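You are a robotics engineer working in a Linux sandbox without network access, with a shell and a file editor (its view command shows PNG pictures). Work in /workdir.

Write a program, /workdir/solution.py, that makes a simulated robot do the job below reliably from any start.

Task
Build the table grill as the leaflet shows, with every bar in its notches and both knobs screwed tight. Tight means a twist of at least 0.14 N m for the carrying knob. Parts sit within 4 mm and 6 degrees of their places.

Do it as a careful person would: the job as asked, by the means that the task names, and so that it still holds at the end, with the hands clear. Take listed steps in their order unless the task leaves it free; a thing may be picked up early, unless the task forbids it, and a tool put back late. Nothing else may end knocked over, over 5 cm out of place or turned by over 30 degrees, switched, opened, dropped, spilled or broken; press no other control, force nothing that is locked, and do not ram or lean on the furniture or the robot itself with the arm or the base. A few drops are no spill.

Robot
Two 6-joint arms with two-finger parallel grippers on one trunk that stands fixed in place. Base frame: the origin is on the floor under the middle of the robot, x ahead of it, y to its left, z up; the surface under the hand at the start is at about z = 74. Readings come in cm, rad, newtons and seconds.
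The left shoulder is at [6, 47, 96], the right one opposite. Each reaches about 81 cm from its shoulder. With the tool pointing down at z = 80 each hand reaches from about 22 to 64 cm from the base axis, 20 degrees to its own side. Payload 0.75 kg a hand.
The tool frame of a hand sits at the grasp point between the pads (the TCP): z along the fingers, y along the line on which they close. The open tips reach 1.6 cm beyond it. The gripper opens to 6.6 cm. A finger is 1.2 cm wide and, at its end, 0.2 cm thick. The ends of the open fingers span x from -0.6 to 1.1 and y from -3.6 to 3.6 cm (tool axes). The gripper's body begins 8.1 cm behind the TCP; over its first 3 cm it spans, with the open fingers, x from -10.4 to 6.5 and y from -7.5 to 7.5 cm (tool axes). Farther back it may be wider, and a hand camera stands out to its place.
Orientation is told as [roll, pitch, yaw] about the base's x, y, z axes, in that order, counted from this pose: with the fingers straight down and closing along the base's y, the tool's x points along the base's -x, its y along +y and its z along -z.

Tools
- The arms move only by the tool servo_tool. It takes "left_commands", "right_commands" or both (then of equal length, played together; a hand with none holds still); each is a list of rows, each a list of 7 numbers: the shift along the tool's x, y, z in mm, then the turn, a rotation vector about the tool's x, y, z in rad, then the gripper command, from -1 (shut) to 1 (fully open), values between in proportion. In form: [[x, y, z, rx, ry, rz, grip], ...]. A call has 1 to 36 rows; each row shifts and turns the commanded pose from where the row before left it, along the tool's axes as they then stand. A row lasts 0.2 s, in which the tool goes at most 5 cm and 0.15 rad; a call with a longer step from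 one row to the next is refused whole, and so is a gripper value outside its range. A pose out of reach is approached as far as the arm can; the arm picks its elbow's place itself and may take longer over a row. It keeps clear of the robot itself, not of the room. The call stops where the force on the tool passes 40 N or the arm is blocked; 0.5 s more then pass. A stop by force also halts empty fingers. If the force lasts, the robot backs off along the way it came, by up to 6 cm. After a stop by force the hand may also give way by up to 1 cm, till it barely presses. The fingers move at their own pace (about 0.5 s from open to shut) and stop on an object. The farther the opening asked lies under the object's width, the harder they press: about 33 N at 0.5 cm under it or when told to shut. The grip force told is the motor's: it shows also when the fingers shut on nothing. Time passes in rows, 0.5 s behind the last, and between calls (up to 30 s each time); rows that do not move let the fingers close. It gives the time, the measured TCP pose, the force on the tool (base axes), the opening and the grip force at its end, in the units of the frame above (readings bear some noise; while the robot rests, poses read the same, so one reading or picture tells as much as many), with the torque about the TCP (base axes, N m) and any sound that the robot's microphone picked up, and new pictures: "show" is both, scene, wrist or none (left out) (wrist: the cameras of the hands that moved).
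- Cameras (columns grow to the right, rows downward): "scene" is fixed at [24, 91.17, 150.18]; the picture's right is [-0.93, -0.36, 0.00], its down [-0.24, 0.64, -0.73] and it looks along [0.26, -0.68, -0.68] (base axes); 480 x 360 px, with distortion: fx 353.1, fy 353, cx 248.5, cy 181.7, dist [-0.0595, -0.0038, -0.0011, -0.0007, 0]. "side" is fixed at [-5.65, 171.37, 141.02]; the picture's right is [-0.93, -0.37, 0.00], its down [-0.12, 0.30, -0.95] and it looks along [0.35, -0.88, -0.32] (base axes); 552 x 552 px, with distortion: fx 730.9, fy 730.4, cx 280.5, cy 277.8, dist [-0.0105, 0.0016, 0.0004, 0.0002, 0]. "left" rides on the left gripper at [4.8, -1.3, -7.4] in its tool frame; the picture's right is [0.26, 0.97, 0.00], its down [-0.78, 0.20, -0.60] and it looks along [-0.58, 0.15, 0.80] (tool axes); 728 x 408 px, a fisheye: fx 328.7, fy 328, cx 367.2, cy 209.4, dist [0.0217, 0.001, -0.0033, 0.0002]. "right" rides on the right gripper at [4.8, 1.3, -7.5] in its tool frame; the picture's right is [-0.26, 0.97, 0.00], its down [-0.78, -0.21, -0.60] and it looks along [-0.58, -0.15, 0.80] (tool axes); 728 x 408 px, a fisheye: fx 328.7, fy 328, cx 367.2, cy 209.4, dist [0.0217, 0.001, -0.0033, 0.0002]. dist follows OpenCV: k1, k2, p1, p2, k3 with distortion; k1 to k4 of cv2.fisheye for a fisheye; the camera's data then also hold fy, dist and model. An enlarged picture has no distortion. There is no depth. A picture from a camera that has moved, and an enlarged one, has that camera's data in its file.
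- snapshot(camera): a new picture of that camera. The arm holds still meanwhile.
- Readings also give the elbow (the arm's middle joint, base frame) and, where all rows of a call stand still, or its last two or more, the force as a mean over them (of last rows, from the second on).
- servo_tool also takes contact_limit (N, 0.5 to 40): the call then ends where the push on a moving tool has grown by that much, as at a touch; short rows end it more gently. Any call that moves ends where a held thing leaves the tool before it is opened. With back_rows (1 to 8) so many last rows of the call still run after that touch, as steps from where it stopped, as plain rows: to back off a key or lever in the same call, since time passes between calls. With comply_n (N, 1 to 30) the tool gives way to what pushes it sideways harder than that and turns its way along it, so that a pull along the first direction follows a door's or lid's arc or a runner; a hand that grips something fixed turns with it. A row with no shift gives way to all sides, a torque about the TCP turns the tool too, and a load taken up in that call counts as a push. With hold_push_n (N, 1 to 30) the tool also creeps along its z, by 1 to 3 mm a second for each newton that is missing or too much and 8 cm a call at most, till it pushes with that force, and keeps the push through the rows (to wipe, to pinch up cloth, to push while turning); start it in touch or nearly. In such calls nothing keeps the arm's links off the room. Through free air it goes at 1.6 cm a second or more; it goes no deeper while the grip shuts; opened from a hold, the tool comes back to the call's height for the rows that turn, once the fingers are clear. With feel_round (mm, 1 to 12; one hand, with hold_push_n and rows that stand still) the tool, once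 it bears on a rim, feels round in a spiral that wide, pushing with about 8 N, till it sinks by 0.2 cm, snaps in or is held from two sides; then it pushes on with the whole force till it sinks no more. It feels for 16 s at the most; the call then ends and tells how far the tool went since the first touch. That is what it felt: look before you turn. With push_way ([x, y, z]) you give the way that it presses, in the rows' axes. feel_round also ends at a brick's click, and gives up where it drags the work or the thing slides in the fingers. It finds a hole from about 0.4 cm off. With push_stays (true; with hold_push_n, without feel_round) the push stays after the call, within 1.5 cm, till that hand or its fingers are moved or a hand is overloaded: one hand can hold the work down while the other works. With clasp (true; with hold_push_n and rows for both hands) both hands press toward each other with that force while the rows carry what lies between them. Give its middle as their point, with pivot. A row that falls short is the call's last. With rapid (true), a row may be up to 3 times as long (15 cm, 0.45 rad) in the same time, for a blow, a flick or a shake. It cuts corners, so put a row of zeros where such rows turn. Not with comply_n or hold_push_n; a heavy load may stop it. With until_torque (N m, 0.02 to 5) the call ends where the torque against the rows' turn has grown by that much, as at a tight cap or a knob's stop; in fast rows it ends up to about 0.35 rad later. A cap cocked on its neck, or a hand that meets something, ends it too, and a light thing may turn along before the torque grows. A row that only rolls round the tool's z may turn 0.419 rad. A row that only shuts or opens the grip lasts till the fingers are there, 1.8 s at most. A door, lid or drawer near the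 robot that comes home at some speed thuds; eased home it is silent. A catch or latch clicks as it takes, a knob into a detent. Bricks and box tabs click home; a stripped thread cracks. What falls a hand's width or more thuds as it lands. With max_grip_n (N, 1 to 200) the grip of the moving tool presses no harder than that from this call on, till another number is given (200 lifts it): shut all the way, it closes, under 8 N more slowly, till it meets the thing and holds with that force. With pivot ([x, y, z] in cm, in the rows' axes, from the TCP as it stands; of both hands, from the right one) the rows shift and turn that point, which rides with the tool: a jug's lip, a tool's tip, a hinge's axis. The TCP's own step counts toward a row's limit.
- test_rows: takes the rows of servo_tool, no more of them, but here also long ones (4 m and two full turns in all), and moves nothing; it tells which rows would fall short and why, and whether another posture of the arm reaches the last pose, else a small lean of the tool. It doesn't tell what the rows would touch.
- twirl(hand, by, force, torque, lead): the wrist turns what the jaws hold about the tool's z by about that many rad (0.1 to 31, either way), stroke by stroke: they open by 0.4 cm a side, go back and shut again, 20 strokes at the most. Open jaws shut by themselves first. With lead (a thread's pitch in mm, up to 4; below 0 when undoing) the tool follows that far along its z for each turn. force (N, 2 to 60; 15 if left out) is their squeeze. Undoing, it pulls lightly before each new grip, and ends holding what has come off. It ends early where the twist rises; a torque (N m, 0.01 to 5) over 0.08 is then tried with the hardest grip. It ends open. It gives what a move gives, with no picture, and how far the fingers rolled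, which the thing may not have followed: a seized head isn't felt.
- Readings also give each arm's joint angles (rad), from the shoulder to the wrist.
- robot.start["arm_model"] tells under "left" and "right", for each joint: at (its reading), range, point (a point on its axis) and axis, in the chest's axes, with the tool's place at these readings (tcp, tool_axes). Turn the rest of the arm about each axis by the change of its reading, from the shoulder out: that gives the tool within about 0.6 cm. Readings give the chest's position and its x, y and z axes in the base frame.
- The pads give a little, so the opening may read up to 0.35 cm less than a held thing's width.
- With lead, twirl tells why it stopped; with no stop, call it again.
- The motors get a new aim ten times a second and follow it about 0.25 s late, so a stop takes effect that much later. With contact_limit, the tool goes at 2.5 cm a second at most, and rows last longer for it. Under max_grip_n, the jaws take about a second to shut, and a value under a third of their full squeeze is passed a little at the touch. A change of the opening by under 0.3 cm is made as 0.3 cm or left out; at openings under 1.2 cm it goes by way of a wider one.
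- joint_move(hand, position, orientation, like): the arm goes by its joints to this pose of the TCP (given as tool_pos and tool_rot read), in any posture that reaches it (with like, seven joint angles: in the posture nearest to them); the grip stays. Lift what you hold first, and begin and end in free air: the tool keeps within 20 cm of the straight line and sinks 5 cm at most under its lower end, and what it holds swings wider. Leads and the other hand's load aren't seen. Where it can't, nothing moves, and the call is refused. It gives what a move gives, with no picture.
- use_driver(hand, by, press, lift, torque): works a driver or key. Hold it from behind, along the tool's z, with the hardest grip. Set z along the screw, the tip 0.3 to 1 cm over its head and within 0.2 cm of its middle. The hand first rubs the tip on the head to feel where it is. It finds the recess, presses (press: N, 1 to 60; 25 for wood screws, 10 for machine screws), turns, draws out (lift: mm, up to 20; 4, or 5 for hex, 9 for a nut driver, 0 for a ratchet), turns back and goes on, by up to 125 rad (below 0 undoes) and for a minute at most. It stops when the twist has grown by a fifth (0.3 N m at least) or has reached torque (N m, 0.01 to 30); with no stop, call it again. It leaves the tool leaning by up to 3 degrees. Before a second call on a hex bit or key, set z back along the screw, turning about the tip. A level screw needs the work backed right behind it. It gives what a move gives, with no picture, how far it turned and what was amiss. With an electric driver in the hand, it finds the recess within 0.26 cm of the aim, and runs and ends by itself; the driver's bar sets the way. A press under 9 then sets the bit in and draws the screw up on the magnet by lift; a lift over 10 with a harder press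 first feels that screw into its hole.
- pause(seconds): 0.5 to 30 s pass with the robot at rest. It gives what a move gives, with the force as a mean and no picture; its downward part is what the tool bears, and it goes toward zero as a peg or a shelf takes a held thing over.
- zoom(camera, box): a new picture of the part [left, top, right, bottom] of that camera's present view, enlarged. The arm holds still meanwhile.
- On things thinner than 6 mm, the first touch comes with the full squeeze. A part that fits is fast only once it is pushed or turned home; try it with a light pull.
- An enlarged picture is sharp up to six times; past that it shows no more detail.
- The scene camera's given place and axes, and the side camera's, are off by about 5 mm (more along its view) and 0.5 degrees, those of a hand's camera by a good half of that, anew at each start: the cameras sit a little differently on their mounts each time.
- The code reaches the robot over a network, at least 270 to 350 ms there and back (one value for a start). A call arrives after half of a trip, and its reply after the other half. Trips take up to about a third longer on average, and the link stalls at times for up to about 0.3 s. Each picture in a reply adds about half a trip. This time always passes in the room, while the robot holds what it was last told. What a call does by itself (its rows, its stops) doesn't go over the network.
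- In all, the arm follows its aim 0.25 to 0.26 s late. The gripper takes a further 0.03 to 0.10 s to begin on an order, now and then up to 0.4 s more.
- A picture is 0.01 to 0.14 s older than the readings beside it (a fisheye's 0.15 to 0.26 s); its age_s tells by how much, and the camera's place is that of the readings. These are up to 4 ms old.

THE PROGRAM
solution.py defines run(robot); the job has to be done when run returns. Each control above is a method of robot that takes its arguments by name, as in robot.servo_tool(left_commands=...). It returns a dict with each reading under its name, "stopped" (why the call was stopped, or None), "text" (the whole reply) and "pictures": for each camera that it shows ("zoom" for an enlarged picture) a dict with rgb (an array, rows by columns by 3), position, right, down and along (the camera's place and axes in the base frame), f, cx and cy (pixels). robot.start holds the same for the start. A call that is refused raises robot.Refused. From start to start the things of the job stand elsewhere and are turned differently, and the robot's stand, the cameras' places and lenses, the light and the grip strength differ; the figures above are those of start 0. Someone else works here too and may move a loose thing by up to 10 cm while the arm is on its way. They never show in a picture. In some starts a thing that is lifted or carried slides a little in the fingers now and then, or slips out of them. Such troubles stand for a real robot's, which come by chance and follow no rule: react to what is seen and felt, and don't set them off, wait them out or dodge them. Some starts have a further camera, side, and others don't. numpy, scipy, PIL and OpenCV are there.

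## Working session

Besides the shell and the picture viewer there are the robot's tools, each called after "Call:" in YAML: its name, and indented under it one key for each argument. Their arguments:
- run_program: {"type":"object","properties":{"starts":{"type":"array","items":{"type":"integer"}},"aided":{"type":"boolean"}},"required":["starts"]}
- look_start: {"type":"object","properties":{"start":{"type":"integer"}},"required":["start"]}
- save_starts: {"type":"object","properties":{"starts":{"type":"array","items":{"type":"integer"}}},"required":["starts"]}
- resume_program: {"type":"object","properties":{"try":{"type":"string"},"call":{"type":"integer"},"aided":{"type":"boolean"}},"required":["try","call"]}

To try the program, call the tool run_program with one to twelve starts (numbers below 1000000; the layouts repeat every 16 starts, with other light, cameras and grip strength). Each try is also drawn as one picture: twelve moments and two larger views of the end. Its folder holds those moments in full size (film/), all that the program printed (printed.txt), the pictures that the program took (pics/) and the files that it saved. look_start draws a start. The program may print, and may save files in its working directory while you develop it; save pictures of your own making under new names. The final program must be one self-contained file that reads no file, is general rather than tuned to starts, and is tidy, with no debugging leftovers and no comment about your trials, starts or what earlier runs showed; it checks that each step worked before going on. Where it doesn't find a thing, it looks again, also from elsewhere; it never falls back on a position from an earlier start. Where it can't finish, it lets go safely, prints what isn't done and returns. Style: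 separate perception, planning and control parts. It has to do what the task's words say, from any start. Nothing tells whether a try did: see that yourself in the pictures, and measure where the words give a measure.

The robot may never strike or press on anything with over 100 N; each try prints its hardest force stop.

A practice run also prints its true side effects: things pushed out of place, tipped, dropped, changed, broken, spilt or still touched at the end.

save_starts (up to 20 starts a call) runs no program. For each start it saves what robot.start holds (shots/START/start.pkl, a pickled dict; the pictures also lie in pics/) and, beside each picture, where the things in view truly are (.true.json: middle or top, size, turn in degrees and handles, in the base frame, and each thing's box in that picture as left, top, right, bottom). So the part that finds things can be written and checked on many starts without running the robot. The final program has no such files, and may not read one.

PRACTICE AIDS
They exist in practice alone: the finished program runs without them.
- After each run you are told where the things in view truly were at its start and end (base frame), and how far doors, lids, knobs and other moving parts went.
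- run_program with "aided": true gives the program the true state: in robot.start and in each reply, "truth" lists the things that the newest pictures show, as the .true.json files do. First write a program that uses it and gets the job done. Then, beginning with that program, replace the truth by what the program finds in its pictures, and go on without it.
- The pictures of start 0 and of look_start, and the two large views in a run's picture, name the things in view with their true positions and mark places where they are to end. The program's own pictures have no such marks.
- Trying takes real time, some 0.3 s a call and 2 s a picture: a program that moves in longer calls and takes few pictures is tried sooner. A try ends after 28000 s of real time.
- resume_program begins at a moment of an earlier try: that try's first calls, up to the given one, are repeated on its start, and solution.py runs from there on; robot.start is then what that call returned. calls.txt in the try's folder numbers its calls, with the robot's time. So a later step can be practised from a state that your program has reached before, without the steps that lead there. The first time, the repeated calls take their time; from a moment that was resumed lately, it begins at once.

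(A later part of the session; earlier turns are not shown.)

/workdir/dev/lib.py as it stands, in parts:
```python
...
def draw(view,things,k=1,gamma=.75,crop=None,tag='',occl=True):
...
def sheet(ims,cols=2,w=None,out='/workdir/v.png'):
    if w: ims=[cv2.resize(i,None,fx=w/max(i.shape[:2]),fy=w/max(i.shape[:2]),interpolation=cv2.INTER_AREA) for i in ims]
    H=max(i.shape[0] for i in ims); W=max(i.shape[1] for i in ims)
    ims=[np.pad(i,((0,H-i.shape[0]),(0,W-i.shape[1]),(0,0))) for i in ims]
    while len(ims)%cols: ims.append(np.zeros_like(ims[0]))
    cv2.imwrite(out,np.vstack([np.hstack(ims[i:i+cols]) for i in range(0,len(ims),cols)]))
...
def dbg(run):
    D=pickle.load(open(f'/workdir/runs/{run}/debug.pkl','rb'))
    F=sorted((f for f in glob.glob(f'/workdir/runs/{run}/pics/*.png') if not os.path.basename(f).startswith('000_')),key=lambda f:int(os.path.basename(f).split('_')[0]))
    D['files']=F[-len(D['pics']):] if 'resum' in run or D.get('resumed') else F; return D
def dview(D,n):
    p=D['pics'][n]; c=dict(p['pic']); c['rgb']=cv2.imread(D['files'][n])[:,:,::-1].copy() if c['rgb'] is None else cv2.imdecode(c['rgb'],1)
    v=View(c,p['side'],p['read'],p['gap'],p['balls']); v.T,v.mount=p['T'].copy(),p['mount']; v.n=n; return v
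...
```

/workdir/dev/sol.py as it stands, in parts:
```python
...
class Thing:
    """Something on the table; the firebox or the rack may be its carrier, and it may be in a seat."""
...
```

```bash
cd /workdir/dev; cat debug.py lib.py g1.py; cat exp2.py; cat ed.py; cat build.sh; ls ../runs/021_start41 | head -40
```

```text
# ---------------- development add-on ----------------
import pickle, time, traceback, os
np.set_printoptions(precision=2, suppress=True, linewidth=200)
import sys, types
sys.modules['sol'] = types.ModuleType('sol'); sys.modules['sol'].__dict__.update(globals())
for c in (Arm, Thing, Calibration, Fit): c.__module__ = 'sol'
class Rec:
    def __init__(s, robot):
        s.robot, s.Refused, s.start, s.clock, s.truth, s.calls, s.pic, s.text = robot, robot.Refused, robot.start, robot.start['clock'], [], 0, None, ''
    def __getattr__(s, k):
        f = getattr(s.robot, k)
        def g(**kw):
            r = f(**kw); s.calls += 1; s.last = r; s.clock = r.get('clock', s.clock); s.text = r.get('text', '')
            if r.get('truth'): s.truth = r['truth']
            if k in ('snapshot', 'zoom'): s.pic = list(r['pictures'].values())[0]
            if r.get('stopped') or 'sound' in r or 'heard' in s.text: say('REPLY', k, r.get('stopped'), r.get('sound'))
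            return r
        return g
R = J = None; LOG = []; MOVES = []; EVENTS = []; PICS = []
def say(*a, loud=False):
    line = '%4.0fs #%d ' % (R.clock, R.calls) + ' '.join(str(x) for x in a); LOG.append(line)
    open('log.txt', 'a').write(line + '\n')
    if loud: print(line)
def mm(A, B, c=(0, 0, 0)):
    C = pose(None, c); d = untwist(inv(A @ C) @ B @ C); return '[%.1f %.1f %.1f | %.1f %.1f %.1f]' % (*(10 * d[:3]), *np.degrees(d[3:]))
def hook(cls, name):
    def deco(f):
        old = getattr(cls, name); setattr(cls, name, lambda self, *a, **k: f(old, self, *a, **k))
    return deco
def state():
    return [(t.kind, t.T.copy(), t.seat is not None) for t in J.bench.things]
@hook(Control, 'picture')
def _(old, self, arm, window=None):
    v = old(self, arm, window); v.n = len(PICS); p = dict(R.pic); p['rgb'] = None
    PICS.append(dict(pic=p, side=v.side, read=v.read, gap=arm.gap, balls=v.balls, T=v.T.copy(), mount=v.mount, things=state(), truth=R.truth, call=R.calls)); return v
@hook(Control, 'follow')
def _(old, self, paths, speed=4.0, gain=0.5):
    b = {s: (self.arms[s].read.copy(), self.arms[s].bias.copy()) for s in paths}; free = gain > 0 or speed > 1
    try: old(self, paths, speed, gain)
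    finally:
        for s in paths:
            a = self.arms[s]; MOVES.append(dict(side=s, before=b[s][0], bias=b[s][1], goal=paths[s][-1], q=a.q, read=a.read.copy(), u=a.command.copy(), way=a.way.copy(), free=free, held=a.held and a.held.kind, hold=a.hold, call=R.calls))
@hook(Control, 'aim')
def _(old, self, arm, T, *a):
    n = R.calls; old(self, arm, T, *a); say('  aim', (10 * (arm.T - T)[:3, 3]).round(1), 'in', (R.calls - n) // 2)
@hook(Control, 'lower')
def _(old, self, arm, T, *a):
    n = len(MOVES); old(self, arm, T, *a); say('  lower', *[(10 * (tool_pose(arm.side, m['q']) - tool_pose(arm.side, m['goal']))[:3, 3]).round(1) for m in MOVES[n:]])
@hook(Control, 'roll')
def _(old, self, arm, angle):
    T = arm.T; old(self, arm, angle); lag = angle - arm.read[5]
    if arm.opening == 0: say('  roll to %.2f lag %.3f torque %.2f' % (angle, lag, arm.torque), 'gap', arm.gap, 'tcp moved', (10 * (arm.T - T)[:3, 3]).round(1), R.last.get(arm.side + '_mean force'), R.last[arm.side + '_grip_force'])
@hook(Gauge, 'stud')
def _(old, self, knob, views):
    FITS.clear(); p = old(self, knob, views); f = FITS[0]; F = self.bench.firebox.T; say('  stud %.2f/%d' % (f[2].share, f[2].count), (10 * apply(inv(F), p)).round(1), 'knob off', (10 * (knob.T[:3, 3] - p) @ F[:3, :3]).round(1)); return p
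@hook(Job, 'screw')
def _(old, self, knob):
    checkpoint(); say('== screw'); old(self, knob)
@hook(Job, 'wind_back')
def _(old, self, arm, knob, *a):
    FITS.clear()
    try: return old(self, arm, knob, *a)
    finally:
        if FITS: f = FITS[0]; say('  regrip', f[0], '%.2f/%d' % (f[2].share, f[2].count), mm(f[1], f[2].T), 'at', (10 * apply(inv(self.bench.firebox.T), knob.T[:3, 3])).round(1), 'tool off', (10 * (arm.T - knob.T)[:3, 3]).round(1))
@hook(Job, 'recover')
def _(old, self):
    say('== recover'); old(self); say('  recovered', *['%s:%d' % (k, len(self.bench.all(k))) for k in MODELS])
@hook(Gauge, 'displaced')
def _(old, self, views):
    FITS.clear(); parts = [t for t in self.bench.things if t.seat is not None]; before = state(); out = old(self, views)
    say('  inspect anchors', *['%.2f' % f[2].share for f in FITS[:len(views)]])
    for t, f in zip(parts, FITS[len(views):]): say('  inspect', t.kind, '%.2f/%d' % (f[2].share, f[2].count), mm(self.bench.firebox.T @ t.seat, f[2].T, t.shape.centre))
    EVENTS.append(dict(what='inspect', views=[(v.n, v.T.copy()) for v in views], fits=list(FITS), before=before)); return out
_print = print
def print(*a):
    if str(a[0]).startswith('Trouble'): say('!!', *a, [f.name for f in traceback.extract_tb(sys.exc_info()[2]) if f.name not in ('_', '<lambda>')][1:]); a = ('%.0fs #%d' % (R.clock, R.calls), J.plan.part.kind if J.plan else '') + a
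    _print(*a)
@hook(Control, 'set_fingers')
def _(old, self, openings, force=200):
    old(self, openings, force)
    if min(openings.values()) == 0: say('  closed', [self.arms[s].gap for s in openings])
_fit = fit; FITS = []
def fit(shape, T0, free, views, others=(), tries=2):
    seen = _fit(shape, T0, free, views, others, tries); FITS.append((getattr(views[0], 'n', -1), T0, seen, views[0].T.copy(), free)); return seen
@hook(Gauge, 'measure')
def _(old, self, part, free, near, far):
    FITS.clear(); T0 = part.T; before = state(); index = self.bench.things.index(part); best = old(self, part, free, near, far); c = part.shape.centre
    F = self.bench.firebox.T; seat = min((F @ s @ t for s in dict(STEPS)[part.kind] for t in grips_of(part.kind).turns), key=lambda T: np.linalg.norm((T - best.T)[:3] * [3, 3, 3, 1]))
    say('  gauge', near.n, far.n, 'anch %.2f/%d %.2f/%d' % tuple(x for f in FITS[:2] for x in (f[2].share, f[2].count)), *['%.2f/%d%s' % (f[2].share, f[2].count, mm(f[1], f[2].T, c)) for f in FITS[2:]], 'seat', mm(seat, best.T, c))
    EVENTS.append(dict(what='gauge', kind=part.kind, index=index, near=near.n, far=far.n, fits=list(FITS), before=before, after=state(), best=best, free=free)); return best
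@hook(Job, 'locate')
def _(old, self, arm, thing):
    FITS.clear(); before = state()
    try: return old(self, arm, thing)
    finally:
        for n, T0, seen, _, _ in FITS[:3]: say('  locate', n, thing.kind, '%.2f/%d' % (seen.share, seen.count), mm(T0, seen.T, thing.shape.centre))
        EVENTS.append(dict(what='locate', kind=thing.kind, index=self.bench.things.index(thing), fits=list(FITS), before=before, after=state()))
def dump(): pickle.dump(dict(pics=PICS, moves=MOVES, events=EVENTS, resumed=R.start['clock'] > 0), open('debug.pkl', 'wb'))
def checkpoint():
    dump()
    pickle.dump(dict(arms=J.arms, things=J.bench.things, table=J.bench.table, seats=[[(i, j) for i, (k, ss) in enumerate(STEPS) for j, s in enumerate(ss) if s is t.seat] for t in J.bench.things]), open('state%d.pkl' % R.calls, 'wb'))
@hook(Job, 'carry_out')
def _(old, self, plan):
    g = plan.grip; checkpoint()
    say('==', plan.part.kind, plan.side, 'from', plan.part.T[:2, 3], 'to', 'seat' if plan.seat is not None else 'spot', (plan.goal if plan.seat is None else plan.seat)[:2, 3], 'tilt %.0f' % np.degrees(math.acos(min(1, -g[2, 2]))), 'tip', apply(g, FINGERTIP)); old(self, plan)
@hook(Job, 'drag')
def _(old, self, drag):
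    checkpoint(); say('== drag', drag.path[0][:2, 3], '%.0f' % np.degrees(yaw_of(drag.path[0])), '->', drag.path[-1][:2, 3], '%.0f' % np.degrees(yaw_of(drag.path[-1]))); old(self, drag); say('  dragged', mm(drag.path[-1], self.bench.firebox.T))
@hook(Job, 'survey')
def _(old, self):
    if RESUME and R.start['clock'] > 0:
        S = pickle.load(open(RESUME, 'rb')); self.arms.update(S['arms']); self.bench.things, self.bench.table = S['things'], S['table']
        for t in S['things']: t.T[:3, :3] = nearest_rotation(t.T[:3, :3])
        for t, s in zip(S['things'], S['seats']): t.seat = STEPS[s[0][0]][1][s[0][1]] if s else None
        return
    old(self); say('survey', *['%s:%d' % (k, len(self.bench.all(k))) for k in MODELS if len(self.bench.all(k)) != dict((k, len(s)) for k, s in STEPS).get(k, 1)])
RESUME = None
def run(robot):
    global R, J
    R = Rec(robot); t0 = time.time()
    if not (RESUME and R.start['clock'] > 0): J = Job(R)
    else:
        J = Job.__new__(Job); J.control = Control.__new__(Control); J.control.robot = R; J.arms = J.control.arms = {}; J.bench = Bench([], None); J.gauge = Gauge(J.bench); J.plan, J.fallen = None, set(); J.survey(); J.site = J.bench.firebox.T
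    try: work(J); say('end', loud=True)
    except Exception as e:
        say('FAILED', repr(e), loud=True); say(*['%s:%d' % (f.name, f.lineno) for f in traceback.extract_tb(e.__traceback__) if f.name not in ('_', '<lambda>')], loud=True)
    dump(); print('real %.0f s, %d MB' % (time.time() - t0, __import__('resource').getrusage(0).ru_maxrss // 1024))
import pickle,numpy as np,cv2,time,glob,os,sys
from sol import *
np.set_printoptions(precision=2,suppress=True,linewidth=200)
def load(run,name='survey.pkl'):
    D=pickle.load(open(f'/workdir/runs/{run}/{name}','rb')); st=D['start']
    cal={s:Arm(s,st).calibration for s in SHOULDERS}; V={}
    for p in D['pics']:
        c=dict(p['pic']); c['rgb']=cv2.imdecode(c['rgb'],1)
        V[p['tag']]=cal[p['side']].place(View(c,p['side'],p['read'],p['gap'],p['balls']))
    return D,cal,V
NAMES={'grill firebox':'firebox','fire brick':'brick','end frame':'frame','notched bearer':'bearer','grill bar':'bar','grease cup':'cup','grease gutter':'gutter'}
def truth_things(truth):
    out=[]
    for t in truth:
        k=NAMES[t['name']]; yaw=np.radians(t['yaw'])
        if k!='firebox' and t['size'][1]>t['size'][0]+.5: yaw+=np.pi/2
        T=upright(*t['centre'][:2],yaw,t['centre'][2]-t['size'][2]/2 if k in('frame','bearer') else TABLE)
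        if k=='firebox': T=T@pose(None,(0,1.26,0))
        out.append(Thing(k,T))
    return out
def layout(s): return truth_things(pickle.load(open('/workdir/dev/layouts.pkl','rb'))[s%16])
def draw(view,things,k=1,gamma=.75,crop=None,tag='',occl=True):
    im=(255*(view.rgb[:,:,::-1]/255.)**gamma).astype('u1'); im=cv2.resize(im,None,fx=k,fy=k,interpolation=cv2.INTER_CUBIC); P=[]
    for i,t in enumerate(things):
        idx=t.shape.visible(apply(inv(t.T),view.eye)); X=apply(t.T,t.shape.points[idx])
        X=X[view.shows(X,[o for o in things if o is not t] if occl else [])]
        px=(view.pixels(X)+.5)*k-.5; P.append(px)
        for p in px: cv2.circle(im,(int(p[0]*16),int(p[1]*16)),10,[(0,0,255),(0,255,255),(255,0,255),(255,255,0)][i%4],-1,cv2.LINE_AA,4)
    if crop is not None and len(P[crop]):
        lo=np.maximum(P[crop].min(0)-30,0).astype(int); hi=(P[crop].max(0)+30).astype(int); im=im[lo[1]:hi[1],lo[0]:hi[0]].copy()
    cv2.putText(im,tag,(4,16),0,.55,(0,255,255),1); return im
def sheet(ims,cols=2,w=None,out='/workdir/v.png'):
    if w: ims=[cv2.resize(i,None,fx=w/max(i.shape[:2]),fy=w/max(i.shape[:2]),interpolation=cv2.INTER_AREA) for i in ims]
    H=max(i.shape[0] for i in ims); W=max(i.shape[1] for i in ims)
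    ims=[np.pad(i,((0,H-i.shape[0]),(0,W-i.shape[1]),(0,0))) for i in ims]
    while len(ims)%cols: ims.append(np.zeros_like(ims[0]))
    cv2.imwrite(out,np.vstack([np.hstack(ims[i:i+cols]) for i in range(0,len(ims),cols)]))
def off(A,B): d=untwist(inv(A)@B); return np.r_[10*d[:3],np.degrees(d[3:])]
def calibrated(run):
    s=int(run.split('start')[1]); D,cal,V=load(run); L=layout(s); fb=[t for t in L if t.kind=='firebox'][0]
    for side in cal: cal[side].measure_mount([v for k,v in V.items() if v.side==side and k[0]=='S'][:4])
    S=[]
    for k,v in V.items():
        cal[v.side].place(v)
        if k[0]=='C' or k in('Sl5','Sr5'):
            S.append((v,fit(shape_of('firebox'),fb.T,np.c_[freedom(.8,.03),freedom(.2,.02,inv(fb.T)@v.T)],[v],tries=3)))
    fb.T=calibrate(cal,S)
    for v in V.values(): cal[v.side].place(v)
    return D,cal,V,L
def ground(v,px,z=TABLE):
    r=v.rays(np.atleast_2d(px).astype(float)); return v.eye+r*((z-v.eye[2])/r[:,2])[:,None]
RUNS=sorted(os.path.basename(os.path.dirname(p)) for p in glob.glob('/workdir/runs/01[01]_*/survey.pkl'))
def cached(run):
    f=f'/workdir/runs/{run}/cal.pkl'
    if not os.path.exists(f):
        D,cal,V,L=calibrated(run); pickle.dump(({s:(c.measured_mount,c.errors) for s,c in cal.items()},[t.T for t in L if t.kind=='firebox'][0]),open(f,'wb'))
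    D,cal,V=load(run); c,T=pickle.load(open(f,'rb')); L=layout(int(run.split('start')[1]))
    for s in cal: cal[s].measured_mount,cal[s].errors=c[s]
    for v in V.values(): cal[v.side].place(v)
    return D,cal,V,L,T
COL={'firebox':(60,60,60),'brick':(90,170,220),'frame':(0,0,220),'bearer':(120,120,120),'bar':(200,50,0),'cup':(0,200,200),'gutter':(150,150,0),'knob':(20,70,140),'rack':(150,200,230),'leaflet':(255,255,255),'back plate':(160,100,160)}
def plan_view(things,table=None,k=3.6,tag='',ghosts=()):
    im=np.full((int(72*k),int(140*k),3),235,'u1'); P=lambda x,y:(int((68-y)*k*16),int((86-x)*k*16))
    if table is not None:
        for c in cv2.findContours((table>0).astype('u1'),cv2.RETR_EXTERNAL,cv2.CHAIN_APPROX_SIMPLE)[0]:
            cv2.fillPoly(im,[np.array([P(MAP_X[p[0][1]],MAP_Y[p[0][0]]) for p in c])],(200,225,200),cv2.LINE_AA,4)
    for sy in (47,-47): cv2.circle(im,P(6,sy),int(59*k*16),(170,170,170),1,cv2.LINE_AA,4)
    for x in (20,30,40,50,60,70): cv2.putText(im,str(x),(0,P(x,0)[1]//16),0,.3,(0,0,0))
    for t in sorted(things,key=lambda t:t.kind not in('rack','firebox')):
        for s in t.shape.solids: cv2.fillConvexPoly(im,cv2.convexHull(np.array([P(*p[:2]) for p in apply(t.T,np.r_[s.a,s.b])])),COL[t.kind],cv2.LINE_AA,4)
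    for t in ghosts:
        cv2.polylines(im,[cv2.convexHull(np.array([P(*p[:2]) for p in apply(t.T,t.shape.corners)]))],True,(0,0,255),1,cv2.LINE_AA,4)
    cv2.putText(im,tag,(30,14),0,.5,(0,0,255)); cv2.rectangle(im,(0,0),(im.shape[1]-1,im.shape[0]-1),(0,0,0)); return im
def found(run):
    a,b=pickle.load(open(f'/workdir/runs/{run}/found.pkl','rb')); return a,b[:len(MAP_X)]
def dbg(run):
    D=pickle.load(open(f'/workdir/runs/{run}/debug.pkl','rb'))
    F=sorted((f for f in glob.glob(f'/workdir/runs/{run}/pics/*.png') if not os.path.basename(f).startswith('000_')),key=lambda f:int(os.path.basename(f).split('_')[0]))
    D['files']=F[-len(D['pics']):] if 'resum' in run or D.get('resumed') else F; return D
def dview(D,n):
    p=D['pics'][n]; c=dict(p['pic']); c['rgb']=cv2.imread(D['files'][n])[:,:,::-1].copy() if c['rgb'] is None else cv2.imdecode(c['rgb'],1)
    v=View(c,p['side'],p['read'],p['gap'],p['balls']); v.T,v.mount=p['T'].copy(),p['mount']; v.n=n; return v
def gauge_event(D,n):
    """views (near, far) placed as they were fitted, things after, index of the part"""
    e=[e for e in D['events'] if e['what']=='gauge' and n in (e['near'],e['far'])][0]
    near,far=dview(D,e['near']),dview(D,e['far']); far.T=e['fits'][2][3]
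    return near,far,[Thing(k,T) for k,T,s in e['after']],e['index'],e
def survey_of(run):
    """the survey's views, calibrated again"""
    D=dbg(run); n=[i for i,p in enumerate(D['pics']) if not p['things']]; V=[dview(D,i) for i in n]
    st=sorted(glob.glob(f'/workdir/runs/{run}/state*.pkl'),key=lambda f:int(f.split('state')[1][:-4]))
    try:
        S=pickle.load(open(st[0],'rb')); cal={s:a.calibration for s,a in S['arms'].items()}; T=S['things'][0].T
    except Exception:
        cal={s:Calibration(s,np.eye(4)) for s in SHOULDERS}
        for s in cal: cal[s].measured_mount=[v for v in V if v.side==s][-1].mount
        fb=[t for t in layout(int(run.split('start')[1])) if t.kind=='firebox'][0]
        T=calibrate(cal,[(v,sight_firebox(v,[fb.T],.8)) for s in cal for v in [v for v in V if v.side==s][-5:]])
    return [cal[v.side].place(v) for v in V],T
from lib import *
run=sys.argv[1]; D=dbg(run); ims=[]
for n in map(int,sys.argv[2:]):
    near,far,things,i,e=gauge_event(D,n)
    for v in (near,far):
        k=2 if v.lens is not None else 1.5
        ims.append(draw(v,things,k,crop=i,tag=str(v.n)))
sheet(ims,2,700)


RESUME = '/workdir/runs/018_start3/state650.pkl'
_screw = Job.screw
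def screw(self, arm, knob):
    _screw(self, arm, knob); c = self.control
    def torque():
        t = []
        for k in range(8): c.note(c.robot.pause(seconds=0.5)); t.append(arm.torque)
        say('   torques', np.array(t), 'mean %.3f' % np.mean(t), 'lag %.3f' % (arm.command[5] - arm.read[5]), 'q5 %.3f' % arm.read[5])
    torque()
    self.regrip(arm, knob, 8.0); c.roll(arm, -2.3); torque()
    c.set_fingers({arm.side: 0.0}, 12.0); c.roll(arm, -1.9); torque()
    self.regrip(arm, knob, 200)
    for k in range(22):
        lag = c.roll(arm, arm.command[5] + 0.04)
        if k % 3 == 1: torque()
        if lag > 0.4: break
    c.set_fingers({arm.side: 4.2})
    self.gauge.measure(knob, freedom(0.15, 0.02, pose(None, knob.shape.centre)), *self.pictures(arm, knob))
    raise KeyError('done')
Job.screw = screw
def sub(f,a,b):
    f='/workdir/dev/'+(f if '/' in f or f.endswith('.py') else [p for p in __import__('glob').glob('src/%s*.py'%f,root_dir='/workdir/dev')][0])
    s=open(f).read(); assert s.count(a)==1,(f,s.count(a),a); open(f,'w').write(s.replace(a,b))
#!/bin/bash
# usage: build.sh [extra files...]  -> /workdir/solution.py ; dev/sol.py is the same without extras
cd /workdir/dev; cat src/*.py > sol.py; cat src/*.py "$@" > ../solution.py; python3 -m py_compile ../solution.py && wc -l ../solution.py
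calls.txt
debug.pkl
film
film.png
log.txt
pics
printed.txt
solution.py
state114.pkl
state147.pkl
state182.pkl
state211.pkl
state243.pkl
state273.pkl
state305.pkl
state377.pkl
state434.pkl
state46.pkl
state491.pkl
state521.pkl
state625.pkl
state63.pkl
state685.pkl
state86.pkl
```

```bash
cd /workdir/runs; sed -n '/== frame/,$p' 021_start41/log.txt | head -90 | cut -c1-220; echo; sed -n '/== frame/,$p' 021_start43/log.txt | head -60 | cut -c1-220
```

```text
 576s #273 == frame right from [ 53.04 -23.47] to seat [12.05  0.  ] tilt 10 tip [-1.8  0.   6. ]
 582s #276   locate 72 frame 0.80/192 [0.3 -1.1 0.3 | -0.7 0.0 -0.1]
 590s #280   aim [ 0.4 -0.3  0.4] in 1
 594s #282   lower [-0.1  0.1 -0.5] [-0.8  1.2 -0.1]
 596s #283   closed [0.38]
 606s #288   gauge 73 74 anch 0.56/622 0.71/417 0.74/217[0.1 -0.6 0.4 | -0.7 -0.2 -0.1] 0.75/95[0.2 0.4 0.0 | 0.4 -0.0 -0.0] seat [0.4 1.0 46.2 | -0.0 0.3 -0.1]
 614s #293   gauge 75 76 anch 0.58/548 0.70/493 0.79/211[-0.3 -0.5 -0.5 | -0.5 -0.0 -0.1] 0.74/93[0.2 0.6 0.1 | 0.5 -0.0 0.1] seat [-0.5 -1.2 32.9 | -0.2 -0.0 0.0]
 618s #295   aim [-0.1 -0.6  0.1] in 1
 627s #299   lower [-0.6  0.5 -0.3] [-0.5  0.4 -0.4] [-1.1  0.1 -0.3] [-0.4  0.4  2.1]
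 627s #301   gauge 77 78 anch 0.58/404 0.67/589 0.78/146[-1.2 0.0 -0.0 | -0.3 0.3 0.4] 0.55/68[0.4 0.3 0.4 | 0.2 -0.0 0.3] seat [0.8 0.7 0.4 | -0.2 -0.3 0.6]
 632s #305   gauge 79 80 anch 0.57/554 0.66/588 0.84/161[-0.4 -0.6 -0.5 | 0.4 0.2 -0.1] 0.64/128[-0.0 -0.6 -0.0 | -0.9 0.2 -0.3] seat [0.5 -0.5 -0.1 | -0.8 0.1 0.2]
 632s #305 == frame right from [ 53.35 -27.76] to seat [-12.05   0.  ] tilt 0 tip [0. 0. 6.]
 639s #308   locate 81 frame 0.82/178 [-0.2 -1.4 0.4 | -0.6 0.0 0.0]
 670s #326   aim [ 4.  -0.7 11.9] in 8
 672s #327 REPLY servo_tool stopped in row 2 (right hand): the force on the tool passed its limit at 48 N (the readings are from after the stop); the commanded pose is now the measured one None
 672s #327 !! Trouble: the arm was stopped: stopped in row 2 (right hand): the force on the tool passed its limit at 48 N (the readings are from after the stop); the commanded pose is now the measured one. ['assemble', '
 672s #327 == recover
 783s #377   inspect anchors 0.63 0.58 0.62 0.60 0.56 0.61
 783s #377   inspect frame 0.60/1145 [0.1 -0.4 -0.3 | -1.0 0.1 0.0]
 783s #377   inspect brick 0.93/655 [-0.4 -0.6 -0.3 | 0.2 0.6 -179.9]
 783s #377   inspect brick 0.91/731 [-0.3 -0.1 -0.1 | -1.0 -0.2 0.6]
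 783s #377   inspect brick 0.91/732 [-0.3 -0.1 -0.3 | -0.5 -0.2 0.1]
 783s #377   inspect cup 0.61/224 [0.3 0.5 2.1 | 1.4 0.2 -22.2]
 783s #377   inspect gutter 0.62/2389 [1.3 0.3 -0.2 | 1.2 0.1 0.4]
 783s #377   recovered firebox:1 brick:3 cup:1 gutter:1 frame:2 bearer:2 bar:6 back plate:1 knob:2 rack:1 leaflet:1
 783s #377 == bearer right from [ 53.72 -32.18] to seat [0.  4.8] tilt 0 tip [0.  0.  1.6]
 804s #379   locate 103 bearer 0.84/226 [0.1 -1.1 0.1 | -1.8 0.0 -0.1]
 812s #383   aim [-0.5 -0.3 -0.4] in 1
 814s #384   lower [ 2.7  1.  11.5]
 814s #384 !! Trouble: the fingers do not get round the bearer. ['assemble', 'carry_out', 'take', 'reach_for']
 814s #384 == recover
 921s #434   inspect anchors 0.63 0.56 0.62 0.62 0.56 0.59
 921s #434   inspect frame 0.61/1141 [0.1 -0.5 -0.3 | -1.2 0.2 0.1]
 921s #434   inspect brick 0.94/645 [-0.3 -0.6 -0.4 | 0.1 0.6 -179.9]
 921s #434   inspect brick 0.91/728 [-0.2 -0.2 -0.0 | -1.1 -0.1 0.6]
 921s #434   inspect brick 0.90/731 [-0.2 -0.2 -0.2 | -0.7 -0.2 0.2]
 921s #434   inspect cup 0.57/224 [0.4 0.4 2.0 | 1.2 0.2 -22.2]
 921s #434   inspect gutter 0.62/2374 [1.3 0.3 -0.4 | 0.9 0.1 0.4]
 921s #434   inspect frame 0.26/892 [-1.2 -5.2 -2.7 | -0.0 -1.5 -0.7]
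 921s #434   recovered firebox:1 brick:3 cup:1 gutter:1 frame:2 bearer:2 bar:6 back plate:1 knob:2 rack:1 leaflet:1
 921s #434 == bearer right from [ 53.76 -32.08] to seat [0.  4.8] tilt 0 tip [0.  0.  1.6]
 944s #436   locate 125 bearer 0.81/229 [0.2 -1.7 -0.0 | -2.0 0.0 -0.2]
 952s #440   aim [-0.3  0.2  0.2] in 1
 954s #441   lower [ 1.8  1.1 11. ]
 954s #441 !! Trouble: the fingers do not get round the bearer. ['assemble', 'carry_out', 'take', 'reach_for']
 954s #441 == recover
1061s #491   inspect anchors 0.62 0.56 0.63 0.62 0.57 0.58
1061s #491   inspect frame 0.60/1145 [0.2 -0.5 -0.3 | -1.1 0.1 0.1]
1061s #491   inspect brick 0.94/642 [-0.3 -0.6 -0.2 | -0.1 0.7 -179.9]
1061s #491   inspect brick 0.92/731 [-0.2 -0.2 -0.1 | -1.0 -0.0 0.6]
1061s #491   inspect brick 0.91/730 [-0.1 -0.2 -0.2 | -0.6 -0.1 0.2]
1061s #491   inspect cup 0.59/216 [0.4 0.6 2.0 | 1.5 0.1 -22.3]
1061s #491   inspect gutter 0.63/2400 [1.4 0.3 -0.3 | 1.0 0.0 0.4]
1061s #491   inspect frame 0.26/856 [-1.1 -5.1 -2.7 | 0.4 -0.9 -0.6]
1061s #491   recovered firebox:1 brick:3 cup:1 gutter:1 frame:2 bearer:2 bar:6 back plate:1 knob:2 rack:1 leaflet:1
1061s #491 == bearer right from [ 53.79 -32.1 ] to seat [0.  4.8] tilt 10 tip [ 0.  -0.   1.6]
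1083s #493   locate 147 bearer 0.83/212 [-0.2 -1.4 0.3 | -1.7 0.0 -0.3]
1091s #497   aim [ 1.6 -0.1  2.2] in 1
1096s #499   lower [0.9 0.2 0.8] [0.4 0.8 1.5]
1097s #500   closed [0.34]
1111s #505   gauge 148 149 anch 0.59/700 0.77/700 0.78/238[0.6 -0.7 -0.4 | -0.4 0.1 -0.1] 0.88/52[-0.1 0.3 0.2 | -0.5 0.0 -0.1] seat [-1.3 -1.2 34.3 | -1.2 -0.3 0.3]
1118s #510   gauge 150 151 anch 0.63/700 0.76/700 0.77/237[-0.0 -0.2 -0.2 | 0.4 0.1 0.1] 0.87/52[0.0 0.3 0.1 | -0.3 0.0 -0.1] seat [1.4 -0.5 26.4 | 0.1 -0.4 -0.0]
1123s #512   aim [ 0.1 -0.3 -0.6] in 1
1130s #515   lower [-1.4  0.8 -0. ] [-0.   0.1 -0.3] [ 0.7 -0.1  1.6]
1130s #517   gauge 152 153 anch 0.64/649 0.72/700 0.83/222[0.3 -0.3 -0.0 | 0.1 -0.7 0.2] 0.89/52[-0.2 0.4 0.2 | -0.1 0.1 -0.1] seat [0.8 0.0 -0.7 | 0.1 -0.5 0.2]
1135s #521   gauge 154 155 anch 0.60/700 0.69/700 0.22/235[-1.1 0.4 -2.4 | -0.1 0.3 -0.1] 0.62/195[-0.1 0.8 -0.3 | -0.6 0.1 -0.6] seat [0.7 0.8 -1.0 | -0.5 -0.4 -0.4]
1135s #521 == bearer right from [ 54.09 -36.06] to seat [ 0.  -4.8] tilt 10 tip [ 0.  -0.   1.6]
1142s #524   locate 156 bearer 0.31/188 [-0.1 2.1 -0.1 | -0.6 -0.0 0.1]
1142s #524 !! Trouble: the bearer is not where it was. ['assemble', 'carry_out', 'take', 'reach_for', 'locate']
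1142s #524 == recover
1251s #573   inspect anchors 0.58 0.59 0.58 0.56 0.55 0.50
1251s #573   inspect frame 0.64/1031 [0.2 -0.1 -0.0 | -0.8 0.3 -0.0]
1251s #573   inspect brick 0.86/607 [-0.5 -0.6 -0.5 | -0.5 0.8 -180.0]
1251s #573   inspect brick 0.91/683 [-0.6 -0.3 -0.4 | -1.0 0.0 0.6]
1251s #573   inspect brick 0.87/679 [-0.3 -0.3 -0.6 | -0.5 0.2 0.1]
1251s #573   inspect cup 0.57/219 [0.2 0.9 0.1 | 0.9 0.2 -22.3]
1251s #573   inspect gutter 0.62/2373 [1.5 0.3 -0.0 | 1.2 0.0 0.5]
1251s #573   inspect frame 0.27/787 [-0.9 -4.0 -2.4 | 0.9 -0.2 0.4]
1251s #573   inspect bearer 0.37/1863 [-1.3 0.7 -2.4 | -0.9 1.7 -0.6]
1379s #625   recovered firebox:1 brick:3 cup:1 gutter:1 frame:2 bearer:2 bar:6 back plate:1 knob:2 rack:1 leaflet:1
1379s #625 == frame right from [24.26 -5.38] to seat [-12.05   0.  ] tilt 0 tip [1.8 0.  6. ]
1402s #627   locate 202 frame 0.39/102 [-0.4 -1.4 0.1 | -0.7 0.1 1.9]
1410s #631   aim [ 0.8 -1.   0.1] in 1
1414s #633   lower [ 0.2 -0.5  0.2] [-0.2 -0.2  1. ]
1416s #634   closed [0.0]
1416s #634 !! Trouble: the fingers missed the frame. ['assemble', 'carry_out', 'take']
1416s #634 == recover
1527s #685   inspect anchors 0.63 0.59 0.63 0.61 0.57 0.61
1527s #685   inspect frame 0.62/1031 [0.1 0.0 0.0 | -0.6 0.3 -0.1]
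1527s #685   inspect brick 0.88/593 [-0.6 -0.7 -0.6 | 0.5 -0.7 180.0]

 711s #325 == frame right from [ 53.05 -32.31] to seat [-12.05   0.  ] tilt 30 tip [-1.8  0.   6. ]
 719s #328   locate 74 frame 0.88/172 [0.9 0.9 -0.1 | 0.1 0.0 0.1]
 730s #334   aim [-0.2  1.  -0.2] in 2
 734s #336   lower [0.5 1.6 0.5] [0.9 1.8 1.1]
 736s #337   closed [0.36]
 756s #343   gauge 75 76 anch 0.68/700 0.58/700 0.72/227[-0.4 0.2 0.2 | -0.4 0.2 -0.1] 0.71/115[-0.3 -0.4 -0.3 | -0.0 -0.0 -0.0] seat [-0.3 -3.1 43.1 | -0.6 -0.4 -0.6]
 764s #348   gauge 77 78 anch 0.67/699 0.58/700 0.73/227[0.1 0.3 0.3 | 0.1 -0.0 0.1] 0.83/112[-0.2 -0.3 -0.3 | -0.0 0.1 -0.1] seat [0.5 -1.5 31.3 | -0.1 0.3 -0.0]
 768s #350   aim [-0.4 -0.2 -3. ] in 1
 777s #354   lower [-0.9 -1.  -2.4] [ 0.2 -0.6  0. ] [0.3 0.2 2.6] [ 0.3 -0.2  2.2]
 777s #356   gauge 79 80 anch 0.74/518 0.58/700 0.71/158[0.1 0.3 -0.1 | 0.0 0.4 0.2] 0.77/86[-0.2 -0.2 -0.2 | 0.1 0.0 -0.1] seat [0.3 0.4 0.1 | 0.0 0.2 0.1]
 783s #360   gauge 81 82 anch 0.69/700 0.59/700 0.71/206[0.0 0.2 0.4 | -0.2 -0.4 0.2] 0.84/166[-0.5 -0.5 -0.7 | 0.4 0.0 -0.2] seat [-0.1 0.1 -0.3 | 0.2 -0.2 0.1]
 783s #360 == frame right from [ 51.92 -36.46] to seat [12.05  0.  ] tilt 0 tip [0. 0. 6.]
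 793s #363   locate 83 frame 0.81/190 [0.4 0.2 -0.7 | -0.1 0.1 0.2]
 814s #375 REPLY servo_tool stopped in row 6 (right hand): the force on the tool passed its limit at 44 N (the readings are from after the stop); the commanded pose is now the measured one None
 814s #375 !! Trouble: the arm was stopped: stopped in row 6 (right hand): the force on the tool passed its limit at 44 N (the readings are from after the stop); the commanded pose is now the measured one. ['assemble', '
 814s #375 == recover
 926s #425   inspect anchors 0.57 0.52 0.58 0.64 0.59 0.61
 926s #425   inspect frame 0.65/981 [-0.5 -0.1 -0.6 | -0.3 0.3 0.2]
 926s #425   inspect brick 0.89/677 [0.1 -0.2 0.0 | 0.9 -0.2 -0.1]
 926s #425   inspect brick 0.88/751 [-0.4 0.4 -0.3 | 0.4 -0.2 0.3]
 926s #425   inspect brick 0.88/694 [-0.1 0.5 -0.2 | -0.7 -0.4 0.3]
 926s #425   inspect cup 0.53/130 [1.6 0.7 1.3 | -0.6 0.3 -22.6]
 926s #425   inspect gutter 0.54/2181 [0.7 0.3 -0.1 | -1.5 0.2 0.1]
 926s #425   recovered firebox:1 brick:3 cup:1 gutter:1 frame:2 bearer:2 bar:6 back plate:1 knob:2 rack:1 leaflet:1
 926s #425 == frame right from [ 52.03 -37.39] to seat [12.05  0.  ] tilt 0 tip [0. 0. 6.]
 948s #427   locate 105 frame 0.82/192 [-0.6 4.3 0.2 | 5.7 -0.1 -1.9]
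 960s #433 REPLY servo_tool stopped in row 4 (right hand): the force on the tool passed its limit at 51 N (the readings are from after the stop); the commanded pose is now the measured one None
 960s #433 !! Trouble: the arm was stopped: stopped in row 4 (right hand): the force on the tool passed its limit at 51 N (the readings are from after the stop); the commanded pose is now the measured one. ['assemble', '
 960s #433 == recover
1067s #483   inspect anchors 0.58 0.53 0.57 0.63 0.56 0.60
1067s #483   inspect frame 0.66/987 [-0.5 0.1 -0.6 | 0.1 0.2 0.2]
1067s #483   inspect brick 0.88/686 [0.2 -0.2 -0.1 | 0.9 -0.2 -0.2]
1067s #483   inspect brick 0.87/752 [-0.4 0.4 -0.3 | 0.6 -0.2 0.3]
1067s #483   inspect brick 0.87/683 [-0.1 0.6 0.0 | -0.4 -0.4 0.2]
1067s #483   inspect cup 0.55/131 [1.3 0.6 0.6 | -0.6 0.1 -22.6]
1067s #483   inspect gutter 0.54/2256 [0.9 0.2 0.1 | -1.8 -0.0 0.0]
1190s #535   recovered firebox:1 brick:3 cup:1 gutter:1 frame:1 bearer:2 bar:6 back plate:1 knob:2 rack:1 leaflet:1
1190s #535 !! Trouble: a frame is missing. ['assemble', 'next_transfer']
1214s #538 end
```

```bash
cd /workdir/runs; sed -n '/== frame/,$p' 021_start44/log.txt | head -70 | cut -c1-220; cat 021_start44/printed.txt
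```

```text
 663s #314 == frame right from [ 50.28 -18.85] to seat [-12.05   0.  ] tilt 40 tip [-1.8  0.   6. ]
 671s #317   locate 85 frame 0.32/182 [-0.4 -2.2 -0.9 | 2.6 -0.0 -1.3]
 671s #317 !! Trouble: the frame is not where it was. ['assemble', 'carry_out', 'take', 'reach_for', 'locate']
 671s #317 == recover
 785s #366   inspect anchors 0.61 0.59 0.62 0.66 0.59 0.65
 785s #366   inspect brick 0.96/692 [0.5 0.2 -0.8 | -0.2 0.0 179.9]
 785s #366   inspect brick 0.94/745 [-0.4 -0.5 -0.8 | -0.0 0.0 0.0]
 785s #366   inspect brick 0.96/711 [-0.6 0.5 -0.6 | 0.1 -0.3 -179.8]
 785s #366   inspect cup 0.62/170 [0.0 0.4 -0.2 | -0.7 -0.7 -156.8]
 785s #366   inspect gutter 0.55/2349 [0.0 0.6 -0.1 | -1.4 0.2 0.0]
 785s #366   recovered firebox:1 brick:3 cup:1 gutter:1 frame:2 bearer:2 bar:6 back plate:1 knob:2 rack:1 leaflet:1
 785s #366 == frame right from [ 50.28 -23.2 ] to seat [12.05  0.  ] tilt 10 tip [-1.8  0.   6. ]
 806s #368   locate 107 frame 0.82/177 [0.3 0.2 -0.3 | -0.1 0.1 0.0]
 813s #372   aim [-0.5  0.5  0.7] in 1
 818s #374   lower [-1.2  1.2  0.8] [-0.2  1.6  0.2]
 819s #375   closed [0.36]
 830s #380   gauge 108 109 anch 0.70/700 0.72/363 0.74/208[0.4 -0.6 0.6 | 0.0 0.0 -0.1] 0.72/84[-0.1 0.5 -0.0 | -0.2 -0.0 -0.1] seat [-1.8 -1.3 44.8 | -0.9 -0.3 -0.4]
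 837s #385   gauge 110 111 anch 0.71/685 0.73/379 0.77/189[0.0 -0.6 -0.1 | -0.6 0.2 0.0] 0.81/93[-0.2 0.7 0.1 | 0.2 0.0 0.0] seat [3.2 -1.4 40.1 | -0.1 -0.2 -0.0]
 865s #401   aim [1.7 2.5 5.9] in 8
 867s #402   lower [ 2.4  2.3 10.3]
 867s #404   gauge 112 113 anch 0.70/616 0.72/409 0.73/194[-0.4 -0.8 3.6 | -0.3 1.4 -0.2] 0.82/100[-0.1 0.7 -0.1 | 0.0 0.0 -0.0] seat [2.4 2.2 36.2 | 0.8 -0.0 0.3]
 873s #409   gauge 114 115 anch 0.69/632 0.73/387 0.74/190[0.3 -0.3 0.6 | 0.7 -1.7 0.2] 0.84/99[-0.0 0.4 0.0 | 0.1 0.0 0.0] seat [-0.0 1.7 36.3 | 1.1 -1.8 0.1]
 898s #423   aim [ 0.3 -0.8  3.4] in 7
 902s #425   lower [-0.6  5.4  4.2] [-0.1  6.2  9.3]
 902s #427   gauge 116 117 anch 0.71/508 0.71/389 0.82/183[-0.8 -0.4 8.4 | 0.4 -1.4 0.2] 0.80/106[0.3 0.4 -0.2 | 0.0 0.0 0.0] seat [0.1 6.5 31.6 | 1.5 -2.0 0.7]
 909s #432   gauge 118 119 anch 0.71/584 0.73/384 0.75/190[0.1 -0.8 0.3 | -0.5 0.2 -0.4] 0.79/104[0.0 0.6 -0.1 | 0.1 0.0 -0.1] seat [0.1 -0.6 37.3 | -0.4 0.4 -0.7]
 937s #448   aim [ 0.9 -2.  -3.3] in 8
 946s #452   lower [-0.4 -2.1  1. ] [ 0.2 -1.2 -0.2] [-0.3 -0.5  0.8] [-1.5  5.5  2.4]
 946s #454   gauge 120 121 anch 0.67/406 0.74/412 0.16/114[-2.5 0.0 0.7 | 0.5 -2.6 0.3] 0.25/85[-2.3 -0.9 3.0 | 1.0 -3.6 0.2] seat [-0.3 4.9 0.3 | 0.9 -0.4 0.2]
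 946s #456   gauge 122 123 anch 0.67/409 0.74/412 0.17/110[-1.7 0.0 -3.0 | 0.1 -4.9 0.0] 0.18/51[-3.6 1.6 -8.9 | -1.0 -8.2 -1.1] seat [-0.4 4.9 0.3 | 0.9 -0.4 0.2]
 946s #456 !! Trouble: the frame is not seen in the hand. ['assemble', 'carry_out', 'deliver', 'seat', 'measure_held']
 946s #456 == recover
 991s #477   recovered firebox:1 brick:3 cup:1 gutter:1 frame:2 bearer:2 bar:6 back plate:1 knob:2 rack:1 leaflet:1
1006s #481   gauge 133 134 anch 0.72/542 0.77/227 0.24/136[-2.5 0.4 0.7 | 0.1 -3.7 0.2] 0.10/77[-2.9 -0.3 1.3 | 0.1 -0.6 0.3] seat [-3.8 -3.6 36.9 | -0.9 0.7 0.1]
1006s #483   gauge 135 136 anch 0.72/537 0.77/226 0.22/137[-2.5 0.3 -0.3 | -0.0 -3.9 0.1] 0.18/49[13.7 1.8 -5.2 | -0.8 1.1 -1.1] seat [-3.9 -3.6 36.9 | -0.9 0.7 0.1]
1006s #483 !! Trouble: the frame is not seen in the hand. ['deliver', 'seat', 'measure_held']
1024s #489   aim [-1.1  0.4 -1.3] in 1
1029s #491   lower [-0.7  0.  -0.9] [ 0.4 -0.6  0.2]
1036s #494 end
671s #317 frame Trouble: the frame is not where it was.
946s #456 frame Trouble: the frame is not seen in the hand.
1006s #483 frame Trouble: the frame is not seen in the hand.
Not done: 2 x frame not in place, 2 x bearer not in place, 6 x bar not in place, 1 x back plate not in place, 2 x knob not in place.
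1036s #494 end
real 1153 s, 397 MB
```

```bash
cd /workdir/dev; export OMP_NUM_THREADS=1; ./build.sh >/dev/null; python3 g1.py 021_start44 112 116 120; cp ../v.png ../v1.png
cat > t1.py <<'E'
from lib import *
D=dbg('021_start44'); ims=[]
for n in (85,107):
    v=dview(D,n); e=[e for e in D['events'] if e['what']=='locate' and e['fits'][0][0]==n][0]
    th=[Thing(k,T) for k,T,s in e['before']]
    ims.append(draw(v,th,1.4,tag=str(n))); ims.append(draw(v,[],1.4))
sheet(ims,2,900)
E
python3 t1.py
```

```text
(no output)
```

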